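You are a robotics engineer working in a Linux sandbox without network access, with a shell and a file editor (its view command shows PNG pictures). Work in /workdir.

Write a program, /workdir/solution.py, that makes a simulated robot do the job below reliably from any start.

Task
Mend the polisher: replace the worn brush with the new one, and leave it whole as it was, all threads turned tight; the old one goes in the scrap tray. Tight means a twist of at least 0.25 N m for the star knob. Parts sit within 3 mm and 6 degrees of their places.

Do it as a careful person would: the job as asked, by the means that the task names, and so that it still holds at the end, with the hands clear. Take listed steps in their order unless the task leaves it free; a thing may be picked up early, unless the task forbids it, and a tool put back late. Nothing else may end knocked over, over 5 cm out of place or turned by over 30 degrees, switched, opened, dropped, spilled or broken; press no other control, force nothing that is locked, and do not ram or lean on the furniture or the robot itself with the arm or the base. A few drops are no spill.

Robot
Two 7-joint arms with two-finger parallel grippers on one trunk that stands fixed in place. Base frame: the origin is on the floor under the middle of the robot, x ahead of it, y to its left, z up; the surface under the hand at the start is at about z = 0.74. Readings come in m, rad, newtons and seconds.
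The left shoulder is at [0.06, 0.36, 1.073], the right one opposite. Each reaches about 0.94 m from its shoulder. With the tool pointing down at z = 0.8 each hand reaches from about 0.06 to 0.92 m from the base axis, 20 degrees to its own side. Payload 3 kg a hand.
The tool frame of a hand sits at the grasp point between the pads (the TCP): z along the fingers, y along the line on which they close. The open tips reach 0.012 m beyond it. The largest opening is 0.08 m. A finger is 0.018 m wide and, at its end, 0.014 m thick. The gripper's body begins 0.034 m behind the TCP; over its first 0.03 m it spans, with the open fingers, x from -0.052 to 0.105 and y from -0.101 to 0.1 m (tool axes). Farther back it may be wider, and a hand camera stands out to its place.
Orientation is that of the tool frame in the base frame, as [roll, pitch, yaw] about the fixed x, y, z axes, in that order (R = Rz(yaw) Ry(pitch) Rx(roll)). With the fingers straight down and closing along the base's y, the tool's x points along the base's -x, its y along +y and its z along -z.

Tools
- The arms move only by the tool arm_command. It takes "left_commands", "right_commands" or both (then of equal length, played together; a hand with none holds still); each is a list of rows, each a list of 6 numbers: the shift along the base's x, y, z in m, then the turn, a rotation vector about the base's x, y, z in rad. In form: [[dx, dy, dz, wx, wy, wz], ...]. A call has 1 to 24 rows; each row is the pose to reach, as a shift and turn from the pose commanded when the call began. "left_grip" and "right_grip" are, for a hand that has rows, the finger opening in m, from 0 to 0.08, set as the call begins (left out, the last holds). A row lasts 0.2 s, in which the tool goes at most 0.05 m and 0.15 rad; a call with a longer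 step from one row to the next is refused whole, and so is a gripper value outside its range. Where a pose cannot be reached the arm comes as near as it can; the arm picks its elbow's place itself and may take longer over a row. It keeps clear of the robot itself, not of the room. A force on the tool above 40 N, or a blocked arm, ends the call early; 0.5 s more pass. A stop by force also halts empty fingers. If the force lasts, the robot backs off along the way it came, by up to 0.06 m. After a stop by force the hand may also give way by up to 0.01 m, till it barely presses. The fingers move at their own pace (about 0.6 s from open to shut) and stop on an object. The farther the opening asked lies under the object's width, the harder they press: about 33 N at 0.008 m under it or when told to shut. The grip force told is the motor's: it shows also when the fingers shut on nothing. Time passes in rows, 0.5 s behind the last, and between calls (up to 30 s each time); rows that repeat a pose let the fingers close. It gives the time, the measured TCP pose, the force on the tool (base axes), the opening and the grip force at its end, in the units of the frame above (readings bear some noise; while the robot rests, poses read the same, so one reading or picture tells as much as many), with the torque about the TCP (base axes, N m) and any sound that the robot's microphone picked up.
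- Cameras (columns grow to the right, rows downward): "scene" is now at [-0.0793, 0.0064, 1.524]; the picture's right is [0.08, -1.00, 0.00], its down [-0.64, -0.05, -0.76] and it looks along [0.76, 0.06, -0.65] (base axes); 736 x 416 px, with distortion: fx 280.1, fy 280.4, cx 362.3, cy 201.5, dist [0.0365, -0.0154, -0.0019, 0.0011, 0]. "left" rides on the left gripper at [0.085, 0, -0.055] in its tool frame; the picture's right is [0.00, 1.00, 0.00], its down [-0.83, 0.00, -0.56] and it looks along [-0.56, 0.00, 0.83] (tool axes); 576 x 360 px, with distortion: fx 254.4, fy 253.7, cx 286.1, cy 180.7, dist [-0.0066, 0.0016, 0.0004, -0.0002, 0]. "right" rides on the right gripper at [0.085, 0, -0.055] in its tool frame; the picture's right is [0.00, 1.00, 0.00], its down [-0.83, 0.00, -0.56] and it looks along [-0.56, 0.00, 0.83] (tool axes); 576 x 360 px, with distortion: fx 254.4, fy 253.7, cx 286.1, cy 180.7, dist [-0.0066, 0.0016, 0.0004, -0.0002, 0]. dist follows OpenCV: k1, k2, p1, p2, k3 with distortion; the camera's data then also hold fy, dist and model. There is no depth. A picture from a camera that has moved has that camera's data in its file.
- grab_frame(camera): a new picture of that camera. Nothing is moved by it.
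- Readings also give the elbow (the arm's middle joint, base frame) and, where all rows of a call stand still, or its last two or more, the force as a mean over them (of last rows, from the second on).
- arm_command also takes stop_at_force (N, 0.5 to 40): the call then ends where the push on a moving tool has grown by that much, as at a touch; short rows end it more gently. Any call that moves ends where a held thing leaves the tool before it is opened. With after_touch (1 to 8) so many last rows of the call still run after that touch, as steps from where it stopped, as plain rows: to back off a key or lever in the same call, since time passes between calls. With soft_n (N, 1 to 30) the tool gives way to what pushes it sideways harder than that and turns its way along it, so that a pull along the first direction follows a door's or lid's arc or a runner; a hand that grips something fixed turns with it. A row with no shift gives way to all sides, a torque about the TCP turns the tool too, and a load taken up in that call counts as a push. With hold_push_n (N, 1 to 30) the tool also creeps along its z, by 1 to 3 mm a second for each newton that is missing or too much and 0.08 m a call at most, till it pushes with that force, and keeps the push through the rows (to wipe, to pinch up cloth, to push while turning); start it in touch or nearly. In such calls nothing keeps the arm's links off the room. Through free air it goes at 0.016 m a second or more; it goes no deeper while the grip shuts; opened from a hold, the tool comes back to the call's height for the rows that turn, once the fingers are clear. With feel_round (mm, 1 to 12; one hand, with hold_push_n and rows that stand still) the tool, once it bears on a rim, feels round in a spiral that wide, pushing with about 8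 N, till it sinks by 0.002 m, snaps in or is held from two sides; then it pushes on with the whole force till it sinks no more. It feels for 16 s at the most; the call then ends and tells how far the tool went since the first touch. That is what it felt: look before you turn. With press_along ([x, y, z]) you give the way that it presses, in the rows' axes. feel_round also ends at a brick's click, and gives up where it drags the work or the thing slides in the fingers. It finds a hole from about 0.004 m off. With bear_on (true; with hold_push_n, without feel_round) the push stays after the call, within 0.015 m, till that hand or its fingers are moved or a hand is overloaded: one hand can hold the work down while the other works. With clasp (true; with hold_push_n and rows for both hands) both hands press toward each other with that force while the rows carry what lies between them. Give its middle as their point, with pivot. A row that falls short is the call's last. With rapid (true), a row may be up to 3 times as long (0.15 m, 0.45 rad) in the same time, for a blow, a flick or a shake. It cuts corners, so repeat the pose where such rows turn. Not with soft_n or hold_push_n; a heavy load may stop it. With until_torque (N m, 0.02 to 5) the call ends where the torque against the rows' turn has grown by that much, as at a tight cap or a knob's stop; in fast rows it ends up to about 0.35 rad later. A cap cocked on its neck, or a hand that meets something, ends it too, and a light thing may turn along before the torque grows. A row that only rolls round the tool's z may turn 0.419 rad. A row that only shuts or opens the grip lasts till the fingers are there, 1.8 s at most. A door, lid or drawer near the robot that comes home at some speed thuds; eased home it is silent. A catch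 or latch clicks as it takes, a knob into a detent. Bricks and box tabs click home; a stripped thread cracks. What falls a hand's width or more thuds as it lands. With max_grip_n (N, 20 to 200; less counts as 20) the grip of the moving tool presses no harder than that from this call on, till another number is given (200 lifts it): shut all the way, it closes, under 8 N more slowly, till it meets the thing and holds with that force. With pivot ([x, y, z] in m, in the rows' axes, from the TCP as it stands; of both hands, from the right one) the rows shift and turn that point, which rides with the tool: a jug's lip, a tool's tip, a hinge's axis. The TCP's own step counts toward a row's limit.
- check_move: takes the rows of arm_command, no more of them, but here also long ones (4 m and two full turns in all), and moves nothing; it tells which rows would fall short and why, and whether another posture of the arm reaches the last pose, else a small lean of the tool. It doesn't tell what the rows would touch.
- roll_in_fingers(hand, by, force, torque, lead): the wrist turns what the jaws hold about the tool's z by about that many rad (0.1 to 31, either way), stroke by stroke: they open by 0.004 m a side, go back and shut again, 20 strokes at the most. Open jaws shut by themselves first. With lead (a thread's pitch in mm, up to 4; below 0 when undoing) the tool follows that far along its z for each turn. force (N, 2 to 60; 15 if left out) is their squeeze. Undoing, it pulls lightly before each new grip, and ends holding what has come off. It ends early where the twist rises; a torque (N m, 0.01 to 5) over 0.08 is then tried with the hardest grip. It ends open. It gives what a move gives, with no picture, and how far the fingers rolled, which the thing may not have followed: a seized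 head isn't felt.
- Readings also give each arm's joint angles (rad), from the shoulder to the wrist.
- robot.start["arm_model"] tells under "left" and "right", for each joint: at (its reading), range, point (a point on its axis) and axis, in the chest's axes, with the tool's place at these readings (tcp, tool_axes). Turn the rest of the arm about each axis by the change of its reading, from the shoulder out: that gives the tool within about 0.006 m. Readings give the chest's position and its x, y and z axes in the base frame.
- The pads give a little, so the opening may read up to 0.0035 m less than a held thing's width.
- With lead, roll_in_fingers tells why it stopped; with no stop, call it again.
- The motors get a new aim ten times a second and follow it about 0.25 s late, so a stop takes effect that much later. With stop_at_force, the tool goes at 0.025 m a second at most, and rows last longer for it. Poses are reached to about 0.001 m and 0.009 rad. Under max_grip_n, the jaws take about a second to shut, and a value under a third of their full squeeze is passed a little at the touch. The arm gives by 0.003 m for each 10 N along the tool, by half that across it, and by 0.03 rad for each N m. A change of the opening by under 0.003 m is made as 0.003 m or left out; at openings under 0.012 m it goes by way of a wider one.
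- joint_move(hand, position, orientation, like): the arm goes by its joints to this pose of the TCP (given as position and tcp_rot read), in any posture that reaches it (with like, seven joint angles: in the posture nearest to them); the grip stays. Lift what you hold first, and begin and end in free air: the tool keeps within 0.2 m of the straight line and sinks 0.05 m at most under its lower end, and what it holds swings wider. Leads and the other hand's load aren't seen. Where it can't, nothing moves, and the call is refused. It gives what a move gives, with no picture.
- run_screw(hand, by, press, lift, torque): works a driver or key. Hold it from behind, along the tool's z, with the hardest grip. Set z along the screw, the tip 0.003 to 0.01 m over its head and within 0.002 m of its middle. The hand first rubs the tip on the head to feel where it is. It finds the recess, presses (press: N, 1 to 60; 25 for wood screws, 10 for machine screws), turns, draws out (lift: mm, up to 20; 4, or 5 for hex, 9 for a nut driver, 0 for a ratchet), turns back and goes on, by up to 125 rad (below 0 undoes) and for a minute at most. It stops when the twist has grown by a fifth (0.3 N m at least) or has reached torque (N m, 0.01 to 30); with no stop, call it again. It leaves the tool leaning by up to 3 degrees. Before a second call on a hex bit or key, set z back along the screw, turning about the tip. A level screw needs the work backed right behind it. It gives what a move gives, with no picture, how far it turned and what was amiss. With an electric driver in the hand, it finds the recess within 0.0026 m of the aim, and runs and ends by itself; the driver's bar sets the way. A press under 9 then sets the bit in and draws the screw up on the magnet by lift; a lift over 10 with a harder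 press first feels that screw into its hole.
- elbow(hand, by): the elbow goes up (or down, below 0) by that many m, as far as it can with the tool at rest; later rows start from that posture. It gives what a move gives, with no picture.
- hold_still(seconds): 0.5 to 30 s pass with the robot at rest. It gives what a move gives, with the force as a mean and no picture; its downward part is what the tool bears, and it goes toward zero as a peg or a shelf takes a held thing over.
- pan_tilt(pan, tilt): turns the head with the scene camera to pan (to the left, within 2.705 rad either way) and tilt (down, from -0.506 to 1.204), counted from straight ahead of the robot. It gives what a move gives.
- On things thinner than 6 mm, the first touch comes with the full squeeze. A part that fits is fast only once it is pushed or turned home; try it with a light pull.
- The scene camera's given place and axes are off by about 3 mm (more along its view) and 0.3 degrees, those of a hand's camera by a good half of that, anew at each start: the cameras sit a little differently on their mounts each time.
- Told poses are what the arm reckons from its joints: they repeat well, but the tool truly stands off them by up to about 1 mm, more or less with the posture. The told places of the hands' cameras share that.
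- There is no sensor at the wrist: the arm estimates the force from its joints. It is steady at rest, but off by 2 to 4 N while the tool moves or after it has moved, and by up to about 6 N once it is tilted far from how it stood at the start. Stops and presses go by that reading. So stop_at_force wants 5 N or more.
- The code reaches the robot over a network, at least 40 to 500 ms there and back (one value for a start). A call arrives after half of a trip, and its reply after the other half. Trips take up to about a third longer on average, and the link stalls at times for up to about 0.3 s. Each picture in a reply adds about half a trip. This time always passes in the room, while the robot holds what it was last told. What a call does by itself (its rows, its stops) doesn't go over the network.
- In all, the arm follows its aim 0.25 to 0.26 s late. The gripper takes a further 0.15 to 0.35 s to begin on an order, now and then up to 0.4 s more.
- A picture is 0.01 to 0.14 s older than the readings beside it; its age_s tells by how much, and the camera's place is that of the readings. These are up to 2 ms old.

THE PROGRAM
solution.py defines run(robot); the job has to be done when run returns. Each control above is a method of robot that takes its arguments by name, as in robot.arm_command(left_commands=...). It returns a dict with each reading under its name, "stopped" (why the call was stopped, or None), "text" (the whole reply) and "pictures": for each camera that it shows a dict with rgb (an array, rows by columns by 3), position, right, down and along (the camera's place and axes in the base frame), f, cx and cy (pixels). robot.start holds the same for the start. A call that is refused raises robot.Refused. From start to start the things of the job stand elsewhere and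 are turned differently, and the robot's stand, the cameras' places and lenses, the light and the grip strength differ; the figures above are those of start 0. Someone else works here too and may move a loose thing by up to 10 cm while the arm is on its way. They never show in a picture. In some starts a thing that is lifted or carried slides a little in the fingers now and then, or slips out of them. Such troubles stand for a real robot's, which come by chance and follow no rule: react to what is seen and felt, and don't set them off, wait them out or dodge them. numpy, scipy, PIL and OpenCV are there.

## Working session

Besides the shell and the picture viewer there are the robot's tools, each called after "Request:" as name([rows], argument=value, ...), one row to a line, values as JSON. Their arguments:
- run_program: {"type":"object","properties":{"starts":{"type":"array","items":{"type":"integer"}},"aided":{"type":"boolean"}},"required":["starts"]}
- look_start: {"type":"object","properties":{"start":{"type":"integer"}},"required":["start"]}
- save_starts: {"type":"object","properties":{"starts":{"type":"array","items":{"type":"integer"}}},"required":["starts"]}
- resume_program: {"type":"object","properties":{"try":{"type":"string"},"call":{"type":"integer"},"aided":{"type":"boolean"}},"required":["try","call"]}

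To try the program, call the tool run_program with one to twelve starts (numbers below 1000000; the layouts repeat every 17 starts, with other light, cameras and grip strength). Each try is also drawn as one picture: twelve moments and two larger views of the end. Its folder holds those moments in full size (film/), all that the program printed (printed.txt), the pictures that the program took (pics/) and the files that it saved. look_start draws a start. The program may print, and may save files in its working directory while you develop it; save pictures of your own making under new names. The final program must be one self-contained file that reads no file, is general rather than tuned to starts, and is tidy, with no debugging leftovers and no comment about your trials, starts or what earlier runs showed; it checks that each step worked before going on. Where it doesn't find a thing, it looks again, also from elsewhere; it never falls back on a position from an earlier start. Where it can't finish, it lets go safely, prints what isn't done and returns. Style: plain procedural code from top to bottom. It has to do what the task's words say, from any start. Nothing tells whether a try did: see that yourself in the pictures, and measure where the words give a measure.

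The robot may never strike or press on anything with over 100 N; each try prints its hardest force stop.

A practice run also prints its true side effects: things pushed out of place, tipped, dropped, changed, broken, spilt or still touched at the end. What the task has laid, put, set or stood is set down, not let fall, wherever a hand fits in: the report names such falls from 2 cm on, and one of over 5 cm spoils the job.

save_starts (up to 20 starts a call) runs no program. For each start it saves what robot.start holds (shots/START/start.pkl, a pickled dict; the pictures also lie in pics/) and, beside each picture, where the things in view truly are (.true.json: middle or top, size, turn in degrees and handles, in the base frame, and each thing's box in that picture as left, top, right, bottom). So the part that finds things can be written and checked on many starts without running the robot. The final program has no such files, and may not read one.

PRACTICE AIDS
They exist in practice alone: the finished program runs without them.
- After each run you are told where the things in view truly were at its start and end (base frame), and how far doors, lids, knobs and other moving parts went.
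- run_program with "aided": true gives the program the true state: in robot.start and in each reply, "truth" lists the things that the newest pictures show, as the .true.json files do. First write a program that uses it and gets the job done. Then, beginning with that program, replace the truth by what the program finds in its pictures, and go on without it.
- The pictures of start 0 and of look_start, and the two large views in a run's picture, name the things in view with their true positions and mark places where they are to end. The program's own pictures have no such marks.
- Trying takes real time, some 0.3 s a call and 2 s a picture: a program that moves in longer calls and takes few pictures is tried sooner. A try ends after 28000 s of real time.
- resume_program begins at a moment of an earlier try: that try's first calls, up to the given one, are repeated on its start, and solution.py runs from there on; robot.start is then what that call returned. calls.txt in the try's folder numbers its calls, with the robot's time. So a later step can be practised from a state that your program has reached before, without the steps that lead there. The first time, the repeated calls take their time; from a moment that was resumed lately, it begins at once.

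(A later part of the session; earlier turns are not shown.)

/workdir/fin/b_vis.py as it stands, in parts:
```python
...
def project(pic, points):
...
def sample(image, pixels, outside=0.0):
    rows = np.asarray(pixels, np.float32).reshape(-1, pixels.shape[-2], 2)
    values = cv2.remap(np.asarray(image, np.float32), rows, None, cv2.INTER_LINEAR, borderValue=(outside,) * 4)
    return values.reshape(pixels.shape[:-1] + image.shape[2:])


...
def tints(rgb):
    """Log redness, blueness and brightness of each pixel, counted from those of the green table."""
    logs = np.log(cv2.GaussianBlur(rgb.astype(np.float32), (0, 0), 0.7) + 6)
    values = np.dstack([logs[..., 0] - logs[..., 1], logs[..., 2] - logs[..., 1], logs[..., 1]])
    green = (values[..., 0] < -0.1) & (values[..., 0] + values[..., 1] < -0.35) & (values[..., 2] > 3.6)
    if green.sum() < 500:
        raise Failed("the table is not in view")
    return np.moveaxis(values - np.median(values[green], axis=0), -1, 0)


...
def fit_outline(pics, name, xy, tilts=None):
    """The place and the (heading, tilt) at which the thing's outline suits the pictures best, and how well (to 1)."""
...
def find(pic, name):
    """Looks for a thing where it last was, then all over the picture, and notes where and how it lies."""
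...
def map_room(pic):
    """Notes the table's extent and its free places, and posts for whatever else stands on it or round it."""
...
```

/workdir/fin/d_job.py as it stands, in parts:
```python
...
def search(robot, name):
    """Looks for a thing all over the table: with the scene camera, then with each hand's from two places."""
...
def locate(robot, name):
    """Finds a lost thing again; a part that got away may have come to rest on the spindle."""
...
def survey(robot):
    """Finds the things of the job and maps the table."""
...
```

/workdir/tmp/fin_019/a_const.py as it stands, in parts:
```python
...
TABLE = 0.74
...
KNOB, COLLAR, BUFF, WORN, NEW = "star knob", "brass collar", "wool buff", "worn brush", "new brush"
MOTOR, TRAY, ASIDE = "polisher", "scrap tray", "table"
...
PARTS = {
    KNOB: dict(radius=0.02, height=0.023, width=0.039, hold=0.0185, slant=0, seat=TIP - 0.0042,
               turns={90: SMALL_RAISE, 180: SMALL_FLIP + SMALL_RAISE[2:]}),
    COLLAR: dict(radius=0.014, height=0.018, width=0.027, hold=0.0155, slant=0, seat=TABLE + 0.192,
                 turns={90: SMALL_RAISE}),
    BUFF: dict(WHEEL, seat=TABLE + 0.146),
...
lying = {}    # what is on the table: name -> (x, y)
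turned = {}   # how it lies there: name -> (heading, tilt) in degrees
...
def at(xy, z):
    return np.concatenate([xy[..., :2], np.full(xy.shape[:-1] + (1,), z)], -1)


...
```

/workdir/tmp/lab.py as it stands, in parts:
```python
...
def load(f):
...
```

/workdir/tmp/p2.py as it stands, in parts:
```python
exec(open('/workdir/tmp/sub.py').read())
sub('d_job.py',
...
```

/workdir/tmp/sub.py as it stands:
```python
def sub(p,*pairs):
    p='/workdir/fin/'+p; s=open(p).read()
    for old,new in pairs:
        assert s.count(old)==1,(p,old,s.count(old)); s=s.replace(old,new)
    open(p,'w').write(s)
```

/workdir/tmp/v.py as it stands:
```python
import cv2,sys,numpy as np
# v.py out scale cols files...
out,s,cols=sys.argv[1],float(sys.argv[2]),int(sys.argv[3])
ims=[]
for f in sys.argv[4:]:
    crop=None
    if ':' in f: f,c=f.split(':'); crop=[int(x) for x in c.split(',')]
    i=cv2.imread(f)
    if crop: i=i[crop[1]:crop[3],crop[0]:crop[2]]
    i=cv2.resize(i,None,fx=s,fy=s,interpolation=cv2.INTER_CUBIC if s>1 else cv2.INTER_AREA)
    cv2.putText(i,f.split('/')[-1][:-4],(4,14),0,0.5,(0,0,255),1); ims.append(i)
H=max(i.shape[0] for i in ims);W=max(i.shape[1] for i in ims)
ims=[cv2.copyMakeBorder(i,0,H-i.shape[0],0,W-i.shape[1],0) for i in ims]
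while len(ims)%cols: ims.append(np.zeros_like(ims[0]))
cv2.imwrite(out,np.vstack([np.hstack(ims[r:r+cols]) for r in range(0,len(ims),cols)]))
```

Request:
run_program(starts=[300,301,302,303,304,305,306,307,308,309,310,311])

```text
start 300: the program ran to its end; ended at 541 s after 293 calls; force stops 0; side effects: none; picture: runs/025_start300/film.png
truly, at the start (base frame, m): upright shoe polisher middle [0.62, 0.013, 0.851], turned -135.0 degrees; new brush middle [0.65, 0.222, 0.763], turned -34.0 degrees; wool buff middle [0.62, 0.013, 0.909], turned -135.0 degrees; brass collar middle [0.62, 0.013, 0.941], turned -135.0 degrees; star knob middle [0.62, 0.013, 0.961], turned -135.0 degrees; worn brush middle [0.62, 0.013, 0.863], turned -135.0 degrees; shine scrap top [0.756, -0.218, 0.744], turned -114.0 degrees; leaflet middle [0.896, 0.327, 0.873], turned -83.0 degrees
truly, at the end (base frame, m): upright shoe polisher middle [0.62, 0.012, 0.851], turned -135.0 degrees; new brush middle [0.621, 0.012, 0.863], turned -52.0 degrees; wool buff middle [0.621, 0.013, 0.909], turned -134.0 degrees; brass collar middle [0.621, 0.013, 0.941], turned -136.0 degrees; star knob middle [0.62, 0.012, 0.961], turned -43.0 degrees; worn brush middle [0.755, -0.218, 0.767], turned -166.0 degrees; shine scrap top [0.756, -0.218, 0.744], turned -114.0 degrees
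Trouble: the brass collar slipped from the fingers.
Done: the new brush is on, the knob is tight and the worn brush lies in the scrap tray.

start 301: the program ran to its end; ended at 559 s after 277 calls; force stops 0; side effects: none; picture: runs/025_start301/film.png
truly, at the start (base frame, m): upright shoe polisher middle [0.691, 0.164, 0.851], turned -95.0 degrees; new brush middle [0.695, -0.012, 0.763], turned 9.0 degrees; wool buff middle [0.691, 0.164, 0.909], turned -95.0 degrees; brass collar middle [0.691, 0.164, 0.941], turned -95.0 degrees; star knob middle [0.691, 0.164, 0.961], turned -95.0 degrees; worn brush middle [0.691, 0.164, 0.863], turned -95.0 degrees; shine scrap top [0.73, -0.248, 0.744], turned -120.0 degrees; scrap tray middle [0.73, -0.248, 0.755], turned -120.0 degrees
truly, at the end (base frame, m): upright shoe polisher middle [0.691, 0.164, 0.851], turned -96.0 degrees; new brush middle [0.691, 0.164, 0.863], turned 38.0 degrees; wool buff middle [0.691, 0.164, 0.909], turned -97.0 degrees; brass collar middle [0.691, 0.164, 0.941], turned -96.0 degrees; star knob middle [0.691, 0.164, 0.961], turned 34.0 degrees; worn brush middle [0.732, -0.249, 0.767], turned -157.0 degrees; shine scrap top [0.73, -0.248, 0.744], turned -120.0 degrees
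Done: the new brush is on, the knob is tight and the worn brush lies in the scrap tray.

start 302: the program ran to its end; ended at 525 s after 278 calls; force stops 0; side effects: none; picture: runs/025_start302/film.png
truly, at the start (base frame, m): upright shoe polisher middle [0.621, 0.088, 0.851], turned -75.0 degrees; new brush middle [0.807, 0.306, 0.763], turned -46.0 degrees; wool buff middle [0.621, 0.088, 0.909], turned -75.0 degrees; brass collar middle [0.621, 0.088, 0.941], turned -75.0 degrees; star knob middle [0.621, 0.088, 0.961], turned -75.0 degrees; worn brush middle [0.621, 0.088, 0.863], turned -75.0 degrees; shine scrap top [0.698, -0.111, 0.744], turned -112.0 degrees
truly, at the end (base frame, m): upright shoe polisher middle [0.621, 0.088, 0.851], turned -76.0 degrees; new brush middle [0.621, 0.088, 0.863], turned -91.0 degrees; wool buff middle [0.621, 0.088, 0.909], turned -61.0 degrees; brass collar middle [0.621, 0.088, 0.941], turned -72.0 degrees; star knob middle [0.621, 0.088, 0.961], turned 85.0 degrees; worn brush middle [0.698, -0.107, 0.767], turned -90.0 degrees; shine scrap top [0.698, -0.111, 0.744], turned -112.0 degrees
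Done: the new brush is on, the knob is tight and the worn brush lies in the scrap tray.

start 303: the program ran to its end; ended at 574 s after 294 calls; force stops 0; side effects: none; picture: runs/025_start303/film.png
truly, at the start (base frame, m): upright shoe polisher middle [0.738, -0.112, 0.851], turned -114.0 degrees; new brush middle [0.726, 0.077, 0.763], turned -153.0 degrees; wool buff middle [0.738, -0.112, 0.909], turned -114.0 degrees; brass collar middle [0.738, -0.112, 0.941], turned -114.0 degrees; star knob middle [0.738, -0.112, 0.961], turned -114.0 degrees; worn brush middle [0.738, -0.112, 0.863], turned -114.0 degrees; shine scrap top [0.67, -0.307, 0.744], turned -90.0 degrees; scrap tray middle [0.67, -0.307, 0.755], turned -90.0 degrees
truly, at the end (base frame, m): upright shoe polisher middle [0.738, -0.113, 0.851], turned -115.0 degrees; new brush middle [0.739, -0.113, 0.863], turned -156.0 degrees; wool buff middle [0.739, -0.113, 0.909], turned -131.0 degrees; brass collar middle [0.738, -0.113, 0.941], turned -141.0 degrees; star knob middle [0.738, -0.113, 0.961], turned -15.0 degrees; worn brush middle [0.671, -0.304, 0.767], turned -114.0 degrees; shine scrap top [0.67, -0.307, 0.744], turned -90.0 degrees
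Trouble: the brass collar slipped from the fingers.
Done: the new brush is on, the knob is tight and the worn brush lies in the scrap tray.

start 304: the program ran to its end; ended at 563 s after 284 calls; force stops 0; side effects: none; picture: runs/025_start304/film.png
truly, at the start (base frame, m): upright shoe polisher middle [0.774, -0.163, 0.851], turned -39.0 degrees; new brush middle [0.798, 0.053, 0.763], turned 85.0 degrees; wool buff middle [0.774, -0.163, 0.909], turned -39.0 degrees; brass collar middle [0.774, -0.163, 0.941], turned -39.0 degrees; star knob middle [0.774, -0.163, 0.961], turned -39.0 degrees; worn brush middle [0.774, -0.163, 0.863], turned -39.0 degrees; shine scrap top [0.716, -0.401, 0.744], turned -129.0 degrees
truly, at the end (base frame, m): upright shoe polisher middle [0.773, -0.162, 0.851], turned -39.0 degrees; new brush middle [0.773, -0.163, 0.863], turned 56.0 degrees; wool buff middle [0.773, -0.163, 0.909], turned -39.0 degrees; brass collar middle [0.773, -0.163, 0.941], turned -38.0 degrees; star knob middle [0.773, -0.162, 0.961], turned 70.0 degrees; worn brush middle [0.717, -0.403, 0.767], turned -69.0 degrees; shine scrap top [0.716, -0.401, 0.744], turned -130.0 degrees
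Trouble: the brass collar lies elsewhere than expected.
Done: the new brush is on, the knob is tight and the worn brush lies in the scrap tray.

start 305: the program ran to its end; ended at 526 s after 280 calls; force stops 0; side effects: none; picture: runs/025_start305/film.png
truly, at the start (base frame, m): upright shoe polisher middle [0.717, -0.187, 0.851], turned -61.0 degrees; new brush middle [0.79, 0.0, 0.763], turned 78.0 degrees; wool buff middle [0.717, -0.187, 0.909], turned -61.0 degrees; brass collar middle [0.717, -0.187, 0.941], turned -61.0 degrees; star knob middle [0.717, -0.187, 0.961], turned -61.0 degrees; worn brush middle [0.717, -0.187, 0.863], turned -61.0 degrees; shine scrap top [0.646, -0.381, 0.744], turned -85.0 degrees; scrap tray middle [0.646, -0.381, 0.755], turned -85.0 degrees
truly, at the end (base frame, m): upright shoe polisher middle [0.717, -0.19, 0.851], turned -63.0 degrees; new brush middle [0.717, -0.19, 0.863], turned 60.0 degrees; wool buff middle [0.716, -0.19, 0.909], turned -64.0 degrees; brass collar middle [0.717, -0.19, 0.941], turned -64.0 degrees; star knob middle [0.717, -0.19, 0.961], turned 55.0 degrees; worn brush middle [0.647, -0.377, 0.767], turned -77.0 degrees; shine scrap top [0.646, -0.381, 0.744], turned -85.0 degrees
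Trouble: it found no way there; nothing moved.
Done: the new brush is on, the knob is tight and the worn brush lies in the scrap tray.

start 306: the program ran to its end; ended at 522 s after 292 calls; force stops 0; side effects: none; picture: runs/025_start306/film.png
truly, at the start (base frame, m): upright shoe polisher middle [0.716, -0.001, 0.851], turned -71.0 degrees; new brush middle [0.731, 0.28, 0.763], turned 139.0 degrees; wool buff middle [0.716, -0.001, 0.909], turned -71.0 degrees; brass collar middle [0.716, -0.001, 0.941], turned -71.0 degrees; star knob middle [0.716, -0.001, 0.961], turned -71.0 degrees; worn brush middle [0.716, -0.001, 0.863], turned -71.0 degrees; shine scrap top [0.838, -0.29, 0.744], turned -67.0 degrees
truly, at the end (base frame, m): upright shoe polisher middle [0.716, -0.001, 0.851], turned -72.0 degrees; new brush middle [0.716, -0.001, 0.863], turned 109.0 degrees; wool buff middle [0.716, 0.0, 0.909], turned -86.0 degrees; brass collar middle [0.716, 0.0, 0.941], turned -71.0 degrees; star knob middle [0.716, -0.001, 0.961], turned -89.0 degrees; worn brush middle [0.842, -0.293, 0.767], turned -102.0 degrees; shine scrap top [0.838, -0.29, 0.744], turned -67.0 degrees
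Trouble: the star knob slipped from the fingers.
Done: the new brush is on, the knob is tight and the worn brush lies in the scrap tray.

start 307: the program ran to its end; ended at 572 s after 277 calls; force stops 0; side effects: none; picture: runs/025_start307/film.png
truly, at the start (base frame, m): upright shoe polisher middle [0.669, -0.052, 0.851], turned -92.0 degrees; new brush middle [0.701, 0.145, 0.763], turned -148.0 degrees; wool buff middle [0.669, -0.052, 0.909], turned -92.0 degrees; brass collar middle [0.669, -0.052, 0.941], turned -92.0 degrees; star knob middle [0.669, -0.052, 0.961], turned -92.0 degrees; worn brush middle [0.669, -0.052, 0.863], turned -92.0 degrees; shine scrap top [0.721, -0.311, 0.744], turned -67.0 degrees
truly, at the end (base frame, m): upright shoe polisher middle [0.668, -0.052, 0.851], turned -93.0 degrees; new brush middle [0.668, -0.052, 0.863], turned -164.0 degrees; wool buff middle [0.668, -0.052, 0.909], turned -79.0 degrees; brass collar middle [0.668, -0.052, 0.941], turned -105.0 degrees; star knob middle [0.668, -0.052, 0.961], turned 12.0 degrees; worn brush middle [0.723, -0.312, 0.767], turned -122.0 degrees; shine scrap top [0.721, -0.311, 0.744], turned -67.0 degrees
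Done: the new brush is on, the knob is tight and the worn brush lies in the scrap tray.

start 308: the program ran to its end; ended at 665 s after 312 calls; force stops 0; side effects: none; picture: runs/025_start308/film.png
truly, at the start (base frame, m): upright shoe polisher middle [0.595, -0.016, 0.851], turned -121.0 degrees; new brush middle [0.636, 0.226, 0.763], turned -179.0 degrees; wool buff middle [0.595, -0.016, 0.909], turned -121.0 degrees; brass collar middle [0.595, -0.016, 0.941], turned -121.0 degrees; star knob middle [0.595, -0.016, 0.961], turned -121.0 degrees; worn brush middle [0.595, -0.016, 0.863], turned -121.0 degrees; shine scrap top [0.83, -0.186, 0.744], turned -110.0 degrees
truly, at the end (base frame, m): upright shoe polisher middle [0.595, -0.016, 0.851], turned -121.0 degrees; new brush middle [0.595, -0.015, 0.863], turned 146.0 degrees; wool buff middle [0.595, -0.015, 0.909], turned -122.0 degrees; brass collar middle [0.595, -0.015, 0.941], turned -140.0 degrees; star knob middle [0.595, -0.016, 0.961], turned 21.0 degrees; worn brush middle [0.833, -0.187, 0.767], turned -138.0 degrees; shine scrap top [0.83, -0.186, 0.744], turned -110.0 degrees
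Trouble: the table is not in view.
Trouble: the table is not in view.
Trouble: the brass collar slipped from the fingers.
Trouble: the table is not in view.
Trouble: the wool buff slipped from the fingers.
Done: the new brush is on, the knob is tight and the worn brush lies in the scrap tray.

start 309: the program ran to its end; ended at 534 s after 277 calls; force stops 0; side effects: none; picture: runs/025_start309/film.png
truly, at the start (base frame, m): upright shoe polisher middle [0.718, 0.093, 0.851], turned -71.0 degrees; new brush middle [0.679, 0.287, 0.763], turned 32.0 degrees; wool buff middle [0.718, 0.093, 0.909], turned -71.0 degrees; brass collar middle [0.718, 0.093, 0.941], turned -71.0 degrees; star knob middle [0.718, 0.093, 0.961], turned -71.0 degrees; worn brush middle [0.718, 0.093, 0.863], turned -71.0 degrees; shine scrap top [0.892, -0.228, 0.744], turned -53.0 degrees
truly, at the end (base frame, m): upright shoe polisher middle [0.717, 0.091, 0.851], turned -73.0 degrees; new brush middle [0.717, 0.091, 0.863], turned 14.0 degrees; wool buff middle [0.717, 0.091, 0.909], turned -130.0 degrees; brass collar middle [0.717, 0.091, 0.941], turned -69.0 degrees; star knob middle [0.717, 0.091, 0.961], turned 27.0 degrees; worn brush middle [0.893, -0.225, 0.767], turned -100.0 degrees; shine scrap top [0.892, -0.228, 0.744], turned -53.0 degrees
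Done: the new brush is on, the knob is tight and the worn brush lies in the scrap tray.

start 310: the program ran to its end; ended at 582 s after 292 calls; force stops 0; side effects: none; picture: runs/025_start310/film.png
truly, at the start (base frame, m): upright shoe polisher middle [0.74, 0.002, 0.851], turned -65.0 degrees; new brush middle [0.77, 0.325, 0.763], turned 113.0 degrees; wool buff middle [0.74, 0.002, 0.909], turned -65.0 degrees; brass collar middle [0.74, 0.002, 0.941], turned -65.0 degrees; star knob middle [0.74, 0.002, 0.961], turned -65.0 degrees; worn brush middle [0.74, 0.002, 0.863], turned -65.0 degrees; shine scrap top [0.903, -0.207, 0.744], turned -86.0 degrees
truly, at the end (base frame, m): upright shoe polisher middle [0.74, 0.001, 0.851], turned -65.0 degrees; new brush middle [0.74, 0.002, 0.863], turned 84.0 degrees; wool buff middle [0.74, 0.002, 0.909], turned -103.0 degrees; brass collar middle [0.74, 0.002, 0.941], turned -58.0 degrees; star knob middle [0.74, 0.001, 0.961], turned 67.0 degrees; worn brush middle [0.905, -0.205, 0.767], turned -88.0 degrees; shine scrap top [0.903, -0.207, 0.744], turned -86.0 degrees
Trouble: the wool buff slipped from the fingers.
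Trouble: the worn brush slipped from the fingers.
Trouble: the brass collar lies elsewhere than expected.
Done: the new brush is on, the knob is tight and the worn brush lies in the scrap tray.

start 311: the program ran to its end; ended at 512 s after 286 calls; force stops 0; side effects: none; picture: runs/025_start311/film.png
truly, at the start (base frame, m): upright shoe polisher middle [0.71, -0.161, 0.851], turned -82.0 degrees; new brush middle [0.659, 0.013, 0.763], turned -110.0 degrees; wool buff middle [0.71, -0.161, 0.909], turned -82.0 degrees; brass collar middle [0.71, -0.161, 0.941], turned -82.0 degrees; star knob middle [0.71, -0.161, 0.961], turned -82.0 degrees; worn brush middle [0.71, -0.161, 0.863], turned -82.0 degrees; shine scrap top [0.764, -0.398, 0.744], turned -103.0 degrees
truly, at the end (base frame, m): upright shoe polisher middle [0.71, -0.161, 0.851], turned -83.0 degrees; new brush middle [0.711, -0.161, 0.863], turned -126.0 degrees; wool buff middle [0.71, -0.161, 0.909], turned -68.0 degrees; brass collar middle [0.711, -0.161, 0.941], turned -87.0 degrees; star knob middle [0.71, -0.161, 0.961], turned 60.0 degrees; worn brush middle [0.766, -0.399, 0.767], turned -97.0 degrees; shine scrap top [0.764, -0.398, 0.744], turned -103.0 degrees
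Done: the new brush is on, the knob is tight and the worn brush lies in the scrap tray.
```

```bash
cd /workdir; ls runs/025_start308/pics | head -8; cat > tmp/t29.py <<'E'
import sys,glob,cv2,numpy as np,os
for d in sys.argv[1:]:
  for f in sorted(glob.glob(d+'/pics/*.png')+glob.glob(d+'/pics/*.jpg')):
    rgb=cv2.imread(f)[:,:,::-1]
    logs = np.log(cv2.GaussianBlur(rgb.astype(np.float32), (0, 0), 0.7) + 6)
    v = np.dstack([logs[..., 0] - logs[..., 1], logs[..., 2] - logs[..., 1], logs[..., 1]])
    g = (v[..., 0] < -0.1) & (v[..., 0] + v[..., 1] < -0.35) & (v[..., 2] > 3.6)
    g2 = (v[..., 0] < -0.05) & (v[..., 0] + v[..., 1] < -0.2) & (v[..., 2] > 3.0)
    print(os.path.basename(f), g.sum(), g2.sum(), np.round(np.median(v[g2],0),2) if g2.any() else None, end=' | ')
E
python3 tmp/t29.py runs/025_start308
```

```text
000_left.json
000_left.png
000_right.json
000_right.png
000_scene.json
000_scene.png
003_scene.json
003_scene.png
000_left.png 2785 99200 [-0.08 -0.3   4.62] | 000_right.png 98598 104247 [-0.18 -0.22  4.82] | 000_scene.png 71262 73351 [-0.19 -0.23  4.85] | 003_scene.png 69984 72133 [-0.19 -0.23  4.84] | 004_scene.png 70013 72117 [-0.19 -0.23  4.84] | 005_scene.png 69986 72127 [-0.19 -0.23  4.84] | 006_scene.png 70000 72118 [-0.19 -0.23  4.84] | 008_right.png 115626 119314 [-0.18 -0.23  4.7 ] | 012_right.png 106759 112066 [-0.18 -0.22  4.62] | 014_right.png 112499 116315 [-0.19 -0.23  4.69] | 017_right.png 117457 121644 [-0.18 -0.22  4.78] | 019_right.png 87809 122815 [-0.17 -0.21  4.82] | 024_left.png 1286 92872 [-0.07 -0.29  4.7 ] | 028_left.png 5078 112143 [-0.08 -0.3   4.66] | 030_left.png 1092 102836 [-0.07 -0.29  4.59] | 033_left.png 1225 96069 [-0.07 -0.29  4.73] | 035_left.png 322 94827 [-0.07 -0.28  4.89] | 038_left.png 2109 95779 [-0.07 -0.29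  4.73] | 041_left.png 1771 103124 [-0.07 -0.29  4.74] | 044_left.png 445 92886 [-0.07 -0.28  4.82] | 047_left.png 6283 113888 [-0.08 -0.3   4.74] | 050_left.png 6435 112952 [-0.08 -0.3   4.74] | 053_left.png 4520 110684 [-0.08 -0.3   4.73] | 055_left.png 4437 116108 [-0.08 -0.3   4.54] | 057_left.png 651 105948 [-0.07 -0.29  4.7 ] | 063_right.png 112665 116882 [-0.18 -0.23  4.74] | 070_right.png 87956 131285 [-0.17 -0.21  4.76] | 077_right.png 85126 128623 [-0.17 -0.21  4.78] | 083_right.png 86237 128816 [-0.17 -0.21  4.73] | 090_right.png 84058 128449 [-0.17 -0.21  4.83] | 096_right.png 84335 128016 [-0.17 -0.21  4.8 ] | 102_right.png 86125 128541 [-0.17 -0.21  4.74] | 109_right.png 86237 128645 [-0.17 -0.21  4.72] | 115_right.png 86181 128693 [-0.17 -0.21  4.76] | 124_right.png 85778 128643 [-0.17 -0.21  4.8 ] | 144_right.png 92797 134191 [-0.17 -0.2   4.88] | 147_right.png 96738 132798 [-0.17 -0.21  4.79] | 162_right.png 95070 132692 [-0.17 -0.21  4.89] | 165_scene.png 69804 72009 [-0.19 -0.23  4.84] | 167_right.png 132154 155897 [-0.18 -0.22  4.75] | 184_right.png 109289 151392 [-0.17 -0.22  4.94] | 186_right.png 130421 155376 [-0.18 -0.22  4.78] | 196_right.png 111030 131273 [-0.18 -0.22  4.82] | 205_right.png 111294 129244 [-0.18 -0.22  4.79] | 208_left.png 466 114336 [-0.07 -0.29  4.73] | 212_left.png 5878 148517 [-0.08 -0.3   4.54] | 214_left.png 5319 153357 [-0.08 -0.3   4.63] | 216_left.png 2117 134348 [-0.08 -0.3   4.6 ] | 223_left.png 2841 129995 [-0.08 -0.3   4.67] | 230_left.png 2543 126888 [-0.07 -0.3   4.67] | 234_right.png 115089 154464 [-0.17 -0.21  4.9 ] | 236_right.png 131354 179288 [-0.17 -0.21  4.89] | 238_right.png 123790 175726 [-0.17 -0.21  4.92] | 247_right.png 132844 158185 [-0.18 -0.22  4.8 ] | 249_scene.png 70034 72242 [-0.19 -0.23  4.84] |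 251_right.png 115630 152972 [-0.17 -0.22  4.79] | 253_right.png 130252 179317 [-0.17 -0.21  4.95] | 255_right.png 123820 175563 [-0.17 -0.21  4.93] | 262_right.png 122095 144355 [-0.18 -0.22  4.75] | 269_right.png 123986 143874 [-0.18 -0.22  4.76] | 271_right.png 118971 123595 [-0.18 -0.22  4.57] | 274_right.png 167271 179271 [-0.18 -0.22  4.52] | 276_right.png 169063 186146 [-0.18 -0.21  4.66] | 282_right.png 107021 117364 [-0.18 -0.22  4.69] | 290_right.png 115171 123618 [-0.18 -0.22  4.53] | 293_right.png 143726 147229 [-0.18 -0.22  4.77] | 295_right.png 157324 163097 [-0.18 -0.22  4.63] | 297_right.png 176844 179165 [-0.18 -0.22  4.69] | 305_right.png 114765 118836 [-0.19 -0.23  4.74] | 311_right.png 115654 119740 [-0.19 -0.23  4.68] | 313_right.png 115311 119709 [-0.18 -0.22  4.82] | 318_right.png 91174 123450 [-0.17 -0.21  4.86] | 324_right.png 92227 126151 [-0.17 -0.21  4.83] | 331_right.png 92382 125856 [-0.17 -0.21  4.79] | 337_right.png 91059 125490 [-0.17 -0.21  4.88] | 342_right.png 91435 125465 [-0.17 -0.21  4.82] | 347_right.png 91408 125749 [-0.17 -0.21  4.87] | 353_right.png 91126 125738 [-0.17 -0.21  4.89] | 359_right.png 89547 130114 [-0.17 -0.21  4.8 ] | 
```

Request:
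save_starts(starts=[1000,1001,1002,1003,1004,1005,1006,1007,1008,1009,1010,1011,1012,1013,1014,1015,1016,1017,1018,1019])

```text
shots/1000: start.pkl, pics/000_scene.true.json, pics/000_right.true.json, pics/000_left.true.json
shots/1001: start.pkl, pics/000_scene.true.json, pics/000_right.true.json, pics/000_left.true.json
shots/1002: start.pkl, pics/000_scene.true.json, pics/000_right.true.json, pics/000_left.true.json
shots/1003: start.pkl, pics/000_scene.true.json, pics/000_right.true.json, pics/000_left.true.json
shots/1004: start.pkl, pics/000_scene.true.json, pics/000_right.true.json, pics/000_left.true.json
shots/1005: start.pkl, pics/000_scene.true.json, pics/000_right.true.json, pics/000_left.true.json
shots/1006: start.pkl, pics/000_scene.true.json, pics/000_right.true.json, pics/000_left.true.json
shots/1007: start.pkl, pics/000_scene.true.json, pics/000_right.true.json, pics/000_left.true.json
shots/1008: start.pkl, pics/000_scene.true.json, pics/000_right.true.json, pics/000_left.true.json
shots/1009: start.pkl, pics/000_scene.true.json, pics/000_right.true.json, pics/000_left.true.json
shots/1010: start.pkl, pics/000_scene.true.json, pics/000_right.true.json, pics/000_left.true.json
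shots/1011: start.pkl, pics/000_scene.true.json, pics/000_right.true.json, pics/000_left.true.json
shots/1012: start.pkl, pics/000_scene.true.json, pics/000_right.true.json, pics/000_left.true.json
shots/1013: start.pkl, pics/000_scene.true.json, pics/000_right.true.json, pics/000_left.true.json
shots/1014: start.pkl, pics/000_scene.true.json, pics/000_right.true.json, pics/000_left.true.json
shots/1015: start.pkl, pics/000_scene.true.json, pics/000_right.true.json, pics/000_left.true.json
shots/1016: start.pkl, pics/000_scene.true.json, pics/000_right.true.json, pics/000_left.true.json
shots/1017: start.pkl, pics/000_scene.true.json, pics/000_right.true.json, pics/000_left.true.json
shots/1018: start.pkl, pics/000_scene.true.json, pics/000_right.true.json, pics/000_left.true.json
shots/1019: start.pkl, pics/000_scene.true.json, pics/000_right.true.json, pics/000_left.true.json
```

```bash
cd /workdir; ls shots | tr '\n' ' '; cat tmp/t26.py; cat tmp/lab.py; cat tmp/t23.py | head -30
```

```text
0 1 10 1000 1001 1002 1003 1004 1005 1006 1007 1008 1009 1010 1011 1012 1013 1014 1015 1016 1017 1018 1019 11 12 13 14 15 16 2 3 4 5 6 7 8 9 # every saved picture: can each lying part be found from scratch?
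exec(open('/workdir/tmp/lab.py').read())
from multiprocessing import Pool
def one(f):
    out=[]
    pic,cam,T=load(f)
    if not room: return out
    for n in PARTS:
        if n in T and T[n]['centre'][2]<0.79 and not any(h[0]==n for h in held.values()):
            t=np.array(T[n]['centre'][:2]); keep=lying.pop(n,None),turned.get(n)
            px=project(pic,at(t,TABLE+0.01)[None])[0]; H,W=pic['blind'].shape
            m=silhouette(pic,body(n,t)); vis=(m>(pic['blind']|silhouette(pic,bodies(n)))).sum()/max(m.sum(),1)
            if 15<px[0]<W-15 and 15<px[1]<H-15 and vis>0.8:
                ok=find(pic,n); e=np.linalg.norm(lying[n]-t)*1e3 if ok else None
                q=fit_outline([pic],n,t)[2]
                out.append((f[9:-4],n,cam=='scene',e,q,np.linalg.norm(at(t,TABLE)-pic['position'])))
            lying.pop(n,None)
            if keep[0] is not None: lying[n],turned[n]=keep
    return out
fs=sorted(glob.glob('runs/01[3-9]*/*search.pkl')+glob.glob('runs/02*/*search.pkl')+glob.glob('runs/018*/*put_on-see.pkl'))
R=sum(Pool(2).map(one,fs),[])
for n in PARTS:
  for sc in (1,0):
    r=[x for x in R if x[1]==n and x[2]==sc]
    if r: print(n,'scene' if sc else 'hand',len(r),'missed',sum(x[3] is None for x in r),'maxerr %.0f'%max([x[3] or 0 for x in r]),'min q %.2f'%min(x[4] for x in r))
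for x in R:
    if x[3] is None or x[3]>20: print(x)
import pickle,glob,sys,time
exec(''.join(open('/workdir/fin/'+f).read() for f in ('a_const.py','b_vis.py','c_arm.py','d_job.py')))
np.set_printoptions(precision=4,suppress=True,linewidth=170)
ARM=pickle.load(open('/workdir/shots/0/start.pkl','rb'))['arm_model']
def load(f):
    d=pickle.load(open(f,'rb')); now.clear(); now['arm_model']=ARM; now.update(d['now']); cam=f.split('/')[-1].split('_')[1]
    T={t['name']:t for t in now.get('truth',[])}
    for x in (lying,turned,stack,held,mounts,room): x.clear()
    if 'state' in d:
        for x,v in zip((lying,turned,stack,held,mounts,room),d['state']): x.update(v)
        return prepared(d['pic'],cam),cam,T
    if 'upright shoe polisher' in T:
        t=T['upright shoe polisher']; lying[MOTOR]=np.array(t['centre'][:2]); turned[MOTOR]=(t['yaw'],0)
    if 'shine scrap' in T: t=T['shine scrap']; lying[TRAY]=np.array(t['top'][:2]); turned[TRAY]=(t['yaw'],0)
    for n in (WORN,NEW,BUFF,COLLAR,KNOB):
        if n in T:
            c=np.array(T[n]['centre']); foot=c-UP*PARTS[n]['height']/2
            if cam in SIDE and now[cam+'_grasp_force']>10 and now[cam+'_opening']>0.02 and np.linalg.norm(c-tool_pose(cam)[0])<0.03:
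                held[cam]=(n,tool_pose(cam)[1].T@(foot-tool_pose(cam)[0]))
            elif c[2]<0.8: lying[n]=c[:2]; turned[n]=(0,0)
            elif abs(foot[2]-PARTS[n]['seat'])<0.012: stack[n]=foot[2]
    return prepared(d['pic'],cam),cam,T
def draw(img,pic,clouds,col):
    m=silhouette(pic,clouds); cs=cv2.findContours(m,cv2.RETR_LIST,cv2.CHAIN_APPROX_NONE)[0]; cv2.drawContours(img,cs,-1,col,1)
exec(open('/workdir/tmp/lab.py').read())
for f in sorted(glob.glob('/workdir/runs/01[34]*/*_scene_survey.pkl')):
    pic,cam,T=load(f); map_room(pic); t0=time.time()
    lying[MOTOR]=np.array(T['upright shoe polisher']['centre'][:2]); s=str(lying[MOTOR])
    for n in (KNOB,COLLAR,BUFF):
        xy=free_spot(lying[MOTOR]); w=plan(SIDE,spindle_site(n),table_site(n,xy,PARTS[n]['slant'])); lying[n]=xy; turned[n]=(0,0); del stack[n]
        s+=' %s %s m%.2f %s'%(n[-4:],xy.round(2),room['margin'][np.linalg.norm(room['free']-xy,axis=1).argmin()],w and w['hand'][0])
    w=plan(SIDE,spindle_site(WORN),table_site(WORN,tray_spot(),48)); s+=' worn:%s'%(w and w['hand'][0])
    for n in (NEW,BUFF,COLLAR,KNOB):
        w=plan(SIDE,table_site(n,lying[n],PARTS[n]['slant'],True),spindle_site(n)); s+=' %s:%s'%(n[-4:],w and w['hand'][0]); del lying[n]
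    print(f.split('/')[-2][4:],s,'%.0fs'%(time.time()-t0))
```

```bash
cd /workdir; cat > tmp/t30.py <<'E'
# true table colour of each start picture, by geometry
exec(open('/workdir/tmp/lab.py').read())
import json,os
seen={}
for f in sorted(glob.glob('shots/*/pics/000_*.png')+glob.glob('runs/*/pics/000_*.png')):
    s=f.split('/')[1].split('start')[-1]; cam=os.path.basename(f)[4:-4]
    if (s,cam) in seen or cam not in ('left','right','scene'): continue
    j=json.load(open(f[:-4]+'.json'))
    if not seen: print(j)
    pic={k:np.array(v) for k,v in j.items()}
    rgb=cv2.imread(f)[:,:,::-1]
    logs = np.log(cv2.GaussianBlur(rgb.astype(np.float32), (0, 0), 0.7) + 6)
    v = np.dstack([logs[..., 0] - logs[..., 1], logs[..., 2] - logs[..., 1], logs[..., 1]])
    g=np.moveaxis(np.mgrid[0.4:0.55:0.01,-0.3:0.3:0.01],0,-1)
    try: x=sample(v,project(pic,at(g,TABLE)),9).reshape(-1,3)
    except Exception as e: print(e); break
    x=x[x[:,2]<6]; seen[s,cam]=np.median(x,0)
A=np.array(list(seen.values())); A=A[~np.isnan(A[:,0])]; print(len(A),A.mean(0),A.std(0),A.min(0),A.max(0)); S=A[:,0]+A[:,1]; D=A[:,0]-A[:,1]
print('sum',np.percentile(S,[0,2,50,98,100]),'diff',np.percentile(D,[0,2,50,98,100]))
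print(sorted([(round(float(v[0]),2),k) for k,v in seen.items()])[-8:]); print(sorted([(round(float(v[0]+v[1]),2),k) for k,v in seen.items()])[-8:]); print(sorted([(round(float(v[0]+v[1]),2),k) for k,v in seen.items()])[:5])
pickle.dump(seen,open('tmp/tablecol.pkl','wb'))
E
python3 tmp/t30.py
```

```text
{'position': [0.4993, 0.2474, 1.2492], 'right': [-0.0005, 1.0, 0.0001], 'down': [0.8282, 0.0003, 0.5605], 'along': [0.5605, 0.0004, -0.8282], 'f': 254.4, 'cx': 286.1, 'cy': 180.7, 'fy': 253.7, 'dist': [-0.0066, 0.0016, 0.0004, -0.0002, 0], 'model': 'radial', 'age_s': 0.053}
172 [-0.1907 -0.2193  4.7735] [0.0386 0.04   0.0931] [-0.3402 -0.3739  4.5399] [-0.0178 -0.1169  5.0716]
sum [-0.5022 -0.4792 -0.4131 -0.3494 -0.1347] diff [-0.1918 -0.1136  0.029   0.1964  0.2455]
[(-0.12, ('219', 'scene')), (-0.11, ('9', 'scene')), (-0.1, ('16', 'left')), (-0.1, ('16', 'scene')), (-0.09, ('1014', 'right')), (-0.07, ('308', 'left')), (-0.02, ('2', 'left')), (nan, ('7', 'right'))]
[(-0.36, ('300', 'right')), (-0.36, ('310', 'left')), (-0.35, ('216', 'left')), (-0.35, ('3', 'right')), (-0.35, ('300', 'left')), (-0.35, ('308', 'left')), (-0.13, ('2', 'left')), (nan, ('7', 'right'))]
[(-0.5, ('10', 'scene')), (-0.49, ('1002', 'right')), (-0.49, ('1015', 'scene')), (-0.49, ('212', 'scene')), (-0.47, ('14', 'scene'))]
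numpy/_core/fromnumeric.py:3860: RuntimeWarning: Mean of empty slice.
  return _methods._mean(a, axis=axis, dtype=dtype,
numpy/_core/_methods.py:136: RuntimeWarning: invalid value encountered in divide
  ret = um.true_divide(
```

```bash
cd /workdir; python3 - <<'E'
exec(open('/workdir/tmp/sub.py').read())
sub('b_vis.py',('''    values = np.dstack([logs[..., 0] - logs[..., 1], logs[..., 2] - logs[..., 1], logs[..., 1]])
    green = (values[..., 0] < -0.1) & (values[..., 0] + values[..., 1] < -0.35) & (values[..., 2] > 3.6)
''','''    red, blue, light = logs[..., 0] - logs[..., 1], logs[..., 2] - logs[..., 1], logs[..., 1]
    green = (red + blue < -0.26) & (abs(red - blue) < 0.42) & (light > 3.6)
'''),('''    return np.moveaxis(values - np.median(values[green], axis=0), -1, 0)''','''    return [values - np.median(values[green]) for values in (red, blue, light)]'''))
E
cat > tmp/t31.py <<'E'
exec(open('/workdir/tmp/lab.py').read())
import os
seen=pickle.load(open('tmp/tablecol.pkl','rb')); out=[]
for f in sorted(glob.glob('shots/*/pics/000_*.png')+glob.glob('runs/02[45]*/pics/*.png')):
    s=f.split('/')[1].split('start')[-1]; cam=os.path.basename(f)[4:-4]
    if (s,cam) not in seen: continue
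    rgb=cv2.imread(f)[:,:,::-1]; t=tints(rgb); logs=np.log(cv2.GaussianBlur(rgb.astype(np.float32), (0, 0), 0.7) + 6)[0,0]
    m=np.array([logs[0]-logs[1]-t[0][0,0],logs[2]-logs[1]-t[1][0,0]]); out.append((round(float(np.abs(m-seen[s,cam][:2]).max()),3),f))
out=sorted(o for o in out if o[0]==o[0]); print(len(out),out[len(out)//2],out[-5:])
E
python3 tmp/t31.py; time python3 tmp/t26.py 2>&1 | cut -c1-200
```

```text
1176 (0.008, 'runs/025_start306/pics/178_right.png') [(0.027, 'runs/025_start300/pics/232_left.png'), (0.027, 'runs/025_start304/pics/240_right.png'), (0.028, 'runs/025_start300/pics/249_left.png'), (0.028, 'runs/025_start306/pics/204_left.png'), (0.196, 'shots/2/pics/000_left.png')]
star knob scene 37 missed 1 maxerr 726 min q -0.14
star knob hand 22 missed 0 maxerr 4 min q 0.84
brass collar scene 24 missed 0 maxerr 12 min q 0.79
brass collar hand 13 missed 0 maxerr 4 min q 0.80
wool buff scene 20 missed 0 maxerr 17 min q 0.80
wool buff hand 5 missed 0 maxerr 4 min q 0.96
worn brush scene 27 missed 0 maxerr 26 min q 0.69
worn brush hand 26 missed 0 maxerr 11 min q 0.71
new brush scene 24 missed 0 maxerr 17 min q 0.81
new brush hand 3 missed 0 maxerr 2 min q 0.90
('start0/033_scene_locate-search', 'worn brush', True, np.float64(23.766598410374282), np.float64(0.8226415094339623), np.float64(1.2459904694659587))
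('start212/030_scene_locate-search', 'worn brush', True, np.float64(20.147714510584027), np.float64(0.7443946188340808), np.float64(1.2912878919900086))
('start212/050_scene_locate-search', 'worn brush', True, np.float64(23.365727037693603), np.float64(0.6875), np.float64(1.2913043250914944))
('start217/017_scene_locate-search', 'star knob', True, np.float64(726.4423996436332), np.float64(-0.03289473684210526), np.float64(0.867800420603724))
('start218/053_scene_locate-search', 'star knob', True, np.float64(20.416659863944503), np.float64(0.8588235294117647), np.float64(1.2331252491130007))
('start218/068_scene_locate-search', 'star knob', True, np.float64(23.48872069739), np.float64(0.810126582278481), np.float64(1.2331058916411033))
('start218/073_scene_locate-search', 'star knob', True, np.float64(24.3318721022449), np.float64(0.8681318681318682), np.float64(1.233061884091792))
('start220/030_scene_locate-search', 'worn brush', True, np.float64(25.82358611812062), np.float64(0.8059701492537313), np.float64(1.129873245103184))
('start222/037_scene_locate-search', 'star knob', True, None, np.float64(-0.14473684210526316), np.float64(0.9878322732124113))
real	0m33.551s
user	1m3.576s
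sys	0m1.221s
```

```bash
cd /workdir; cat > tmp/t32.py <<'E'
# false finds: search for parts that are NOT on the table (on the spindle), in every search picture
exec(open('/workdir/tmp/lab.py').read())
from multiprocessing import Pool
def one(f):
    out=[]
    pic,cam,T=load(f)
    if not room:
        if not f.endswith('survey.pkl'): return out
        map_room(pic)
    for n in list(stack):
        for m in PARTS:
            if m in T and m not in stack and T[m]['centre'][2]<0.79: lying[m]=np.array(T[m]['centre'][:2]) if m not in lying else lying[m]; turned.setdefault(m,(0,0))
        ok=find(pic,n)
        out.append((f[5:-4],n,ok and (lying[n].round(2),turned[n],round(fit_outline([pic],n,lying[n])[2],2),'motor',lying[MOTOR].round(2))))
        lying.pop(n,None)
    return out
fs=sorted(glob.glob('runs/01[3-9]*/*locate-search.pkl')+glob.glob('runs/02*/*locate-search.pkl')+glob.glob('runs/01[89]*/*survey.pkl')+glob.glob('runs/01[89]*/*locate.pkl'))
R=sum(Pool(2).map(one,fs),[]); print(len(R))
for x in R:
    if x[2]: print(x)
for f,n in (('runs/019_start217/017_scene_locate-search.pkl',KNOB),('runs/019_start219/028_left_locate-search.pkl',BUFF),('runs/019_start221/017_scene_locate-search.pkl',KNOB)):
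    pic,cam,T=load(f); print(find(pic,n),lying.get(n),turned.get(n),T.get(n),lying[MOTOR])
E
python3 tmp/t32.py | cut -c1-220; python3 tmp/v.py tmp/a.png 1 2 runs/019_start217/017_scene_locate-search.png runs/019_start219/027_scene*.png
```

```text
239
('018_start200/004_scene_survey', 'star knob', (array([0.95, 0.43]), (np.float64(0.0), 0), np.float64(0.74), 'motor', array([0.64, 0.09])))
('018_start204/032_left_locate', 'wool buff', (array([0.58, 0.32]), (np.float64(0.0), 0), np.float64(0.98), 'motor', array([ 0.72, -0.  ])))
('018_start205/004_scene_survey', 'star knob', (array([0.82, 0.52]), (np.float64(0.0), 0), np.float64(0.88), 'motor', array([ 0.68, -0.05])))
('018_start209/004_scene_survey', 'star knob', (array([0.9 , 0.29]), (np.float64(0.0), 0), np.float64(0.85), 'motor', array([ 0.72, -0.16])))
('018_start212/029_left_locate', 'new brush', (array([0.65, 0.19]), (np.float64(0.0), 0), np.float64(0.96), 'motor', array([ 0.71, -0.04])))
('018_start212/054_right_locate', 'wool buff', (array([0.58, 0.68]), (np.float64(101.4), 90), np.float64(0.46), 'motor', array([ 0.71, -0.04])))
('018_start212/054_right_locate', 'star knob', (array([ 0.61, -0.18]), (np.float64(0.0), 0), np.float64(0.87), 'motor', array([ 0.71, -0.04])))
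('019_start208/016_left_locate', 'wool buff', (array([0.92, 0.75]), (np.float64(0.0), 0), np.float64(0.78), 'motor', array([0.74, 0.  ])))
('019_start208/016_left_locate', 'star knob', (array([1.04, 0.46]), (np.float64(0.0), 0), np.float64(1.0), 'motor', array([0.74, 0.  ])))
('019_start208/025_right_locate', 'worn brush', (array([ 0.74, -0.22]), (np.float64(0.0), 0), np.float64(0.81), 'motor', array([0.74, 0.  ])))
('019_start208/051_left_locate', 'new brush', (array([0.79, 0.31]), (np.float64(0.0), 0), np.float64(0.98), 'motor', array([0.74, 0.  ])))
('019_start216/004_scene_survey', 'star knob', (array([1.13, 0.22]), (np.float64(0.0), 0), np.float64(0.96), 'motor', array([0.72, 0.17])))
('019_start216/016_left_locate', 'star knob', (array([0.87, 0.18]), (np.float64(0.0), 0), np.float64(0.54), 'motor', array([0.69, 0.16])))
('019_start216/032_left_locate', 'new brush', (array([ 0.69, -0.01]), (np.float64(0.0), 0), np.float64(0.96), 'motor', array([0.7 , 0.16])))
('019_start217/016_left_locate', 'worn brush', (array([0.81, 0.79]), (np.float64(0.0), 0), np.float64(0.82), 'motor', array([0.62, 0.09])))
('019_start217/016_left_locate', 'wool buff', (array([0.95, 0.41]), (np.float64(402.59999999999997), 90), np.float64(0.53), 'motor', array([0.62, 0.09])))
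('019_start217/021_right_locate', 'wool buff', (array([0.98, 0.09]), (np.float64(36.0), 146), np.float64(0.5), 'motor', array([0.62, 0.09])))
('019_start218/019_right_locate', 'star knob', (array([ 0.44, -0.7 ]), (np.float64(0.0), 0), np.float64(0.48), 'motor', array([ 0.72, -0.1 ])))
('019_start218/023_left_locate', 'worn brush', (array([ 0.98, -0.75]), (np.float64(0.0), 0), np.float64(0.7), 'motor', array([ 0.71, -0.09])))
('019_start218/023_left_locate', 'wool buff', (array([ 0.62, -0.71]), (np.float64(271.79999999999995), 90), np.float64(0.62), 'motor', array([ 0.71, -0.09])))
('019_start218/023_left_locate', 'star knob', (array([ 0.98, -0.05]), (np.float64(0.0), 0), np.float64(0.52), 'motor', array([ 0.71, -0.09])))
('019_start218/037_left_locate', 'new brush', (array([0.73, 0.07]), (np.float64(0.0), 0), np.float64(0.93), 'motor', array([ 0.71, -0.09])))
('019_start218/042_left_locate', 'new brush', (array([0.73, 0.07]), (np.float64(0.0), 0), np.float64(0.93), 'motor', array([ 0.71, -0.09])))
('019_start218/047_left_locate', 'new brush', (array([0.7 , 0.05]), (np.float64(0.0), 0), np.float64(0.93), 'motor', array([ 0.71, -0.09])))
('019_start218/052_left_locate', 'new brush', (array([0.71, 0.05]), (np.float64(0.0), 0), np.float64(0.93), 'motor', array([ 0.71, -0.09])))
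('019_start218/057_left_locate', 'new brush', (array([0.7 , 0.06]), (np.float64(0.0), 0), np.float64(0.93), 'motor', array([ 0.71, -0.09])))
('019_start218/067_left_locate', 'wool buff', (array([ 0.52, -0.04]), (np.float64(0.0), 0), np.float64(0.97), 'motor', array([ 0.71, -0.09])))
('019_start218/072_right_locate', 'wool buff', (array([ 0.53, -0.06]), (np.float64(0.0), 0), np.float64(0.98), 'motor', array([ 0.71, -0.09])))
('019_start218/077_right_locate', 'wool buff', (array([ 0.53, -0.06]), (np.float64(0.0), 0), np.float64(0.97), 'motor', array([ 0.71, -0.09])))
('019_start218/087_right_locate', 'wool buff', (array([0.74, 0.7 ]), (np.float64(0.0), 0), np.float64(0.77), 'motor', array([ 0.7 , -0.09])))
('019_start218/087_right_locate', 'brass collar', (array([0.58, 0.06]), (np.float64(0.0), 0), np.float64(0.97), 'motor', array([ 0.7 , -0.09])))
('019_start218/102_right_locate', 'wool buff', (array([0.98, 0.3 ]), (np.float64(0.0), 0), np.float64(0.82), 'motor', array([ 0.71, -0.09])))
('019_start218/102_right_locate', 'star knob', (array([1.02, 0.66]), (np.float64(0.0), 0), np.float64(0.53), 'motor', array([ 0.71, -0.09])))
('019_start218/107_right_locate', 'wool buff', (array([0.97, 0.3 ]), (np.float64(0.0), 0), np.float64(0.81), 'motor', array([ 0.71, -0.09])))
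('019_start218/107_right_locate', 'star knob', (array([1.  , 0.65]), (np.float64(0.0), 0), np.float64(0.57), 'motor', array([ 0.71, -0.09])))
('019_start219/016_right_locate', 'brass collar', (array([ 0.79, -0.41]), (np.float64(132.6), 90), np.float64(0.72), 'motor', array([ 0.77, -0.16])))
('019_start219/019_right_locate', 'wool buff', (array([ 0.43, -0.84]), (np.float64(245.4), 90), np.float64(0.49), 'motor', array([ 0.77, -0.14])))
('019_start219/026_right_locate', 'wool buff', (array([ 0.72, -0.3 ]), (np.float64(0.0), 0), np.float64(0.94), 'motor', array([ 0.77, -0.16])))
('019_start220/004_scene_survey', 'star knob', (array([0.95, 0.32]), (np.float64(0.0), 0), np.float64(0.74), 'motor', array([ 0.73, -0.19])))
('019_start220/020_right_locate', 'wool buff', (array([ 0.95, -0.01]), (np.float64(55.20000000000001), 146), np.float64(0.59), 'motor', array([ 0.72, -0.19])))
('019_start220/029_right_locate', 'new brush', (array([ 0.67, -0.09]), (np.float64(0.0), 0), np.float64(0.91), 'motor', array([ 0.72, -0.19])))
('019_start221/016_right_locate', 'worn brush', (array([ 0.91, -0.15]), (np.float64(0.0), 0), np.float64(0.56), 'motor', array([ 0.72, -0.  ])))
('019_start221/016_right_locate', 'wool buff', (array([ 0.82, -0.03]), (np.float64(187.8), 90), np.float64(0.61), 'motor', array([ 0.72, -0.  ])))
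('019_start221/016_right_locate', 'brass collar', (array([ 0.81, -0.38]), (np.float64(0.0), 0), np.float64(0.71), 'motor', array([ 0.72, -0.  ])))
('019_start221/016_right_locate', 'star knob', (array([ 0.85, -0.02]), (np.float64(0.0), 0), np.float64(0.5), 'motor', array([ 0.72, -0.  ])))
('019_start221/017_scene_locate-search', 'brass collar', (array([1.01, 0.03]), (np.float64(0.0), 0), np.float64(0.62), 'motor', array([ 0.72, -0.  ])))
('019_start222/018_left_locate', 'brass collar', (array([0.67, 0.18]), (np.float64(0.0), 0), np.float64(0.87), 'motor', array([ 0.67, -0.05])))
('019_start222/023_right_locate', 'worn brush', (array([0.91, 0.25]), (np.float64(24.0), 146), np.float64(0.47), 'motor', array([ 0.67, -0.05])))
('019_start222/023_right_locate', 'wool buff', (array([ 0.57, -0.06]), (np.float64(0.0), 0), np.float64(0.93), 'motor', array([ 0.67, -0.05])))
('019_start222/026_right_locate', 'worn brush', (array([ 0.65, -0.17]), (np.float64(0.0), 0), np.float64(0.93), 'motor', array([ 0.67, -0.05])))
True [0.9424 0.422 ] (np.float64(0.0), 0) {'name': 'star knob', 'centre': [0.254, 0.19, 0.02], 'size': [0.04, 0.04, 0.023], 'yaw': -121.0, 'tilt': 90, 'foot_top_z': [-0.007, 0.047]} [0.6216 0.0889]
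True [ 0.9982 -0.1294] (np.float64(0.0), 0) {'name': 'wool buff', 'centre': [0.72, -0.301, 0.767], 'size': [0.088, 0.088, 0.046], 'yaw': -38.0, 'tilt': 158, 'foot_top_z': [0.724, 0.811]} [ 0.7706 -0.1588]
True [1.0664 0.0125] (np.float64(0.0), 0) {'name': 'star knob', 'centre': [0.737, 0.005, 0.97], 'size': [0.04, 0.04, 0.023], 'yaw': -118.0, 'tilt': 0, 'foot_top_z': [0.959, 0.982]} [ 0.7166 -0.0007]
```

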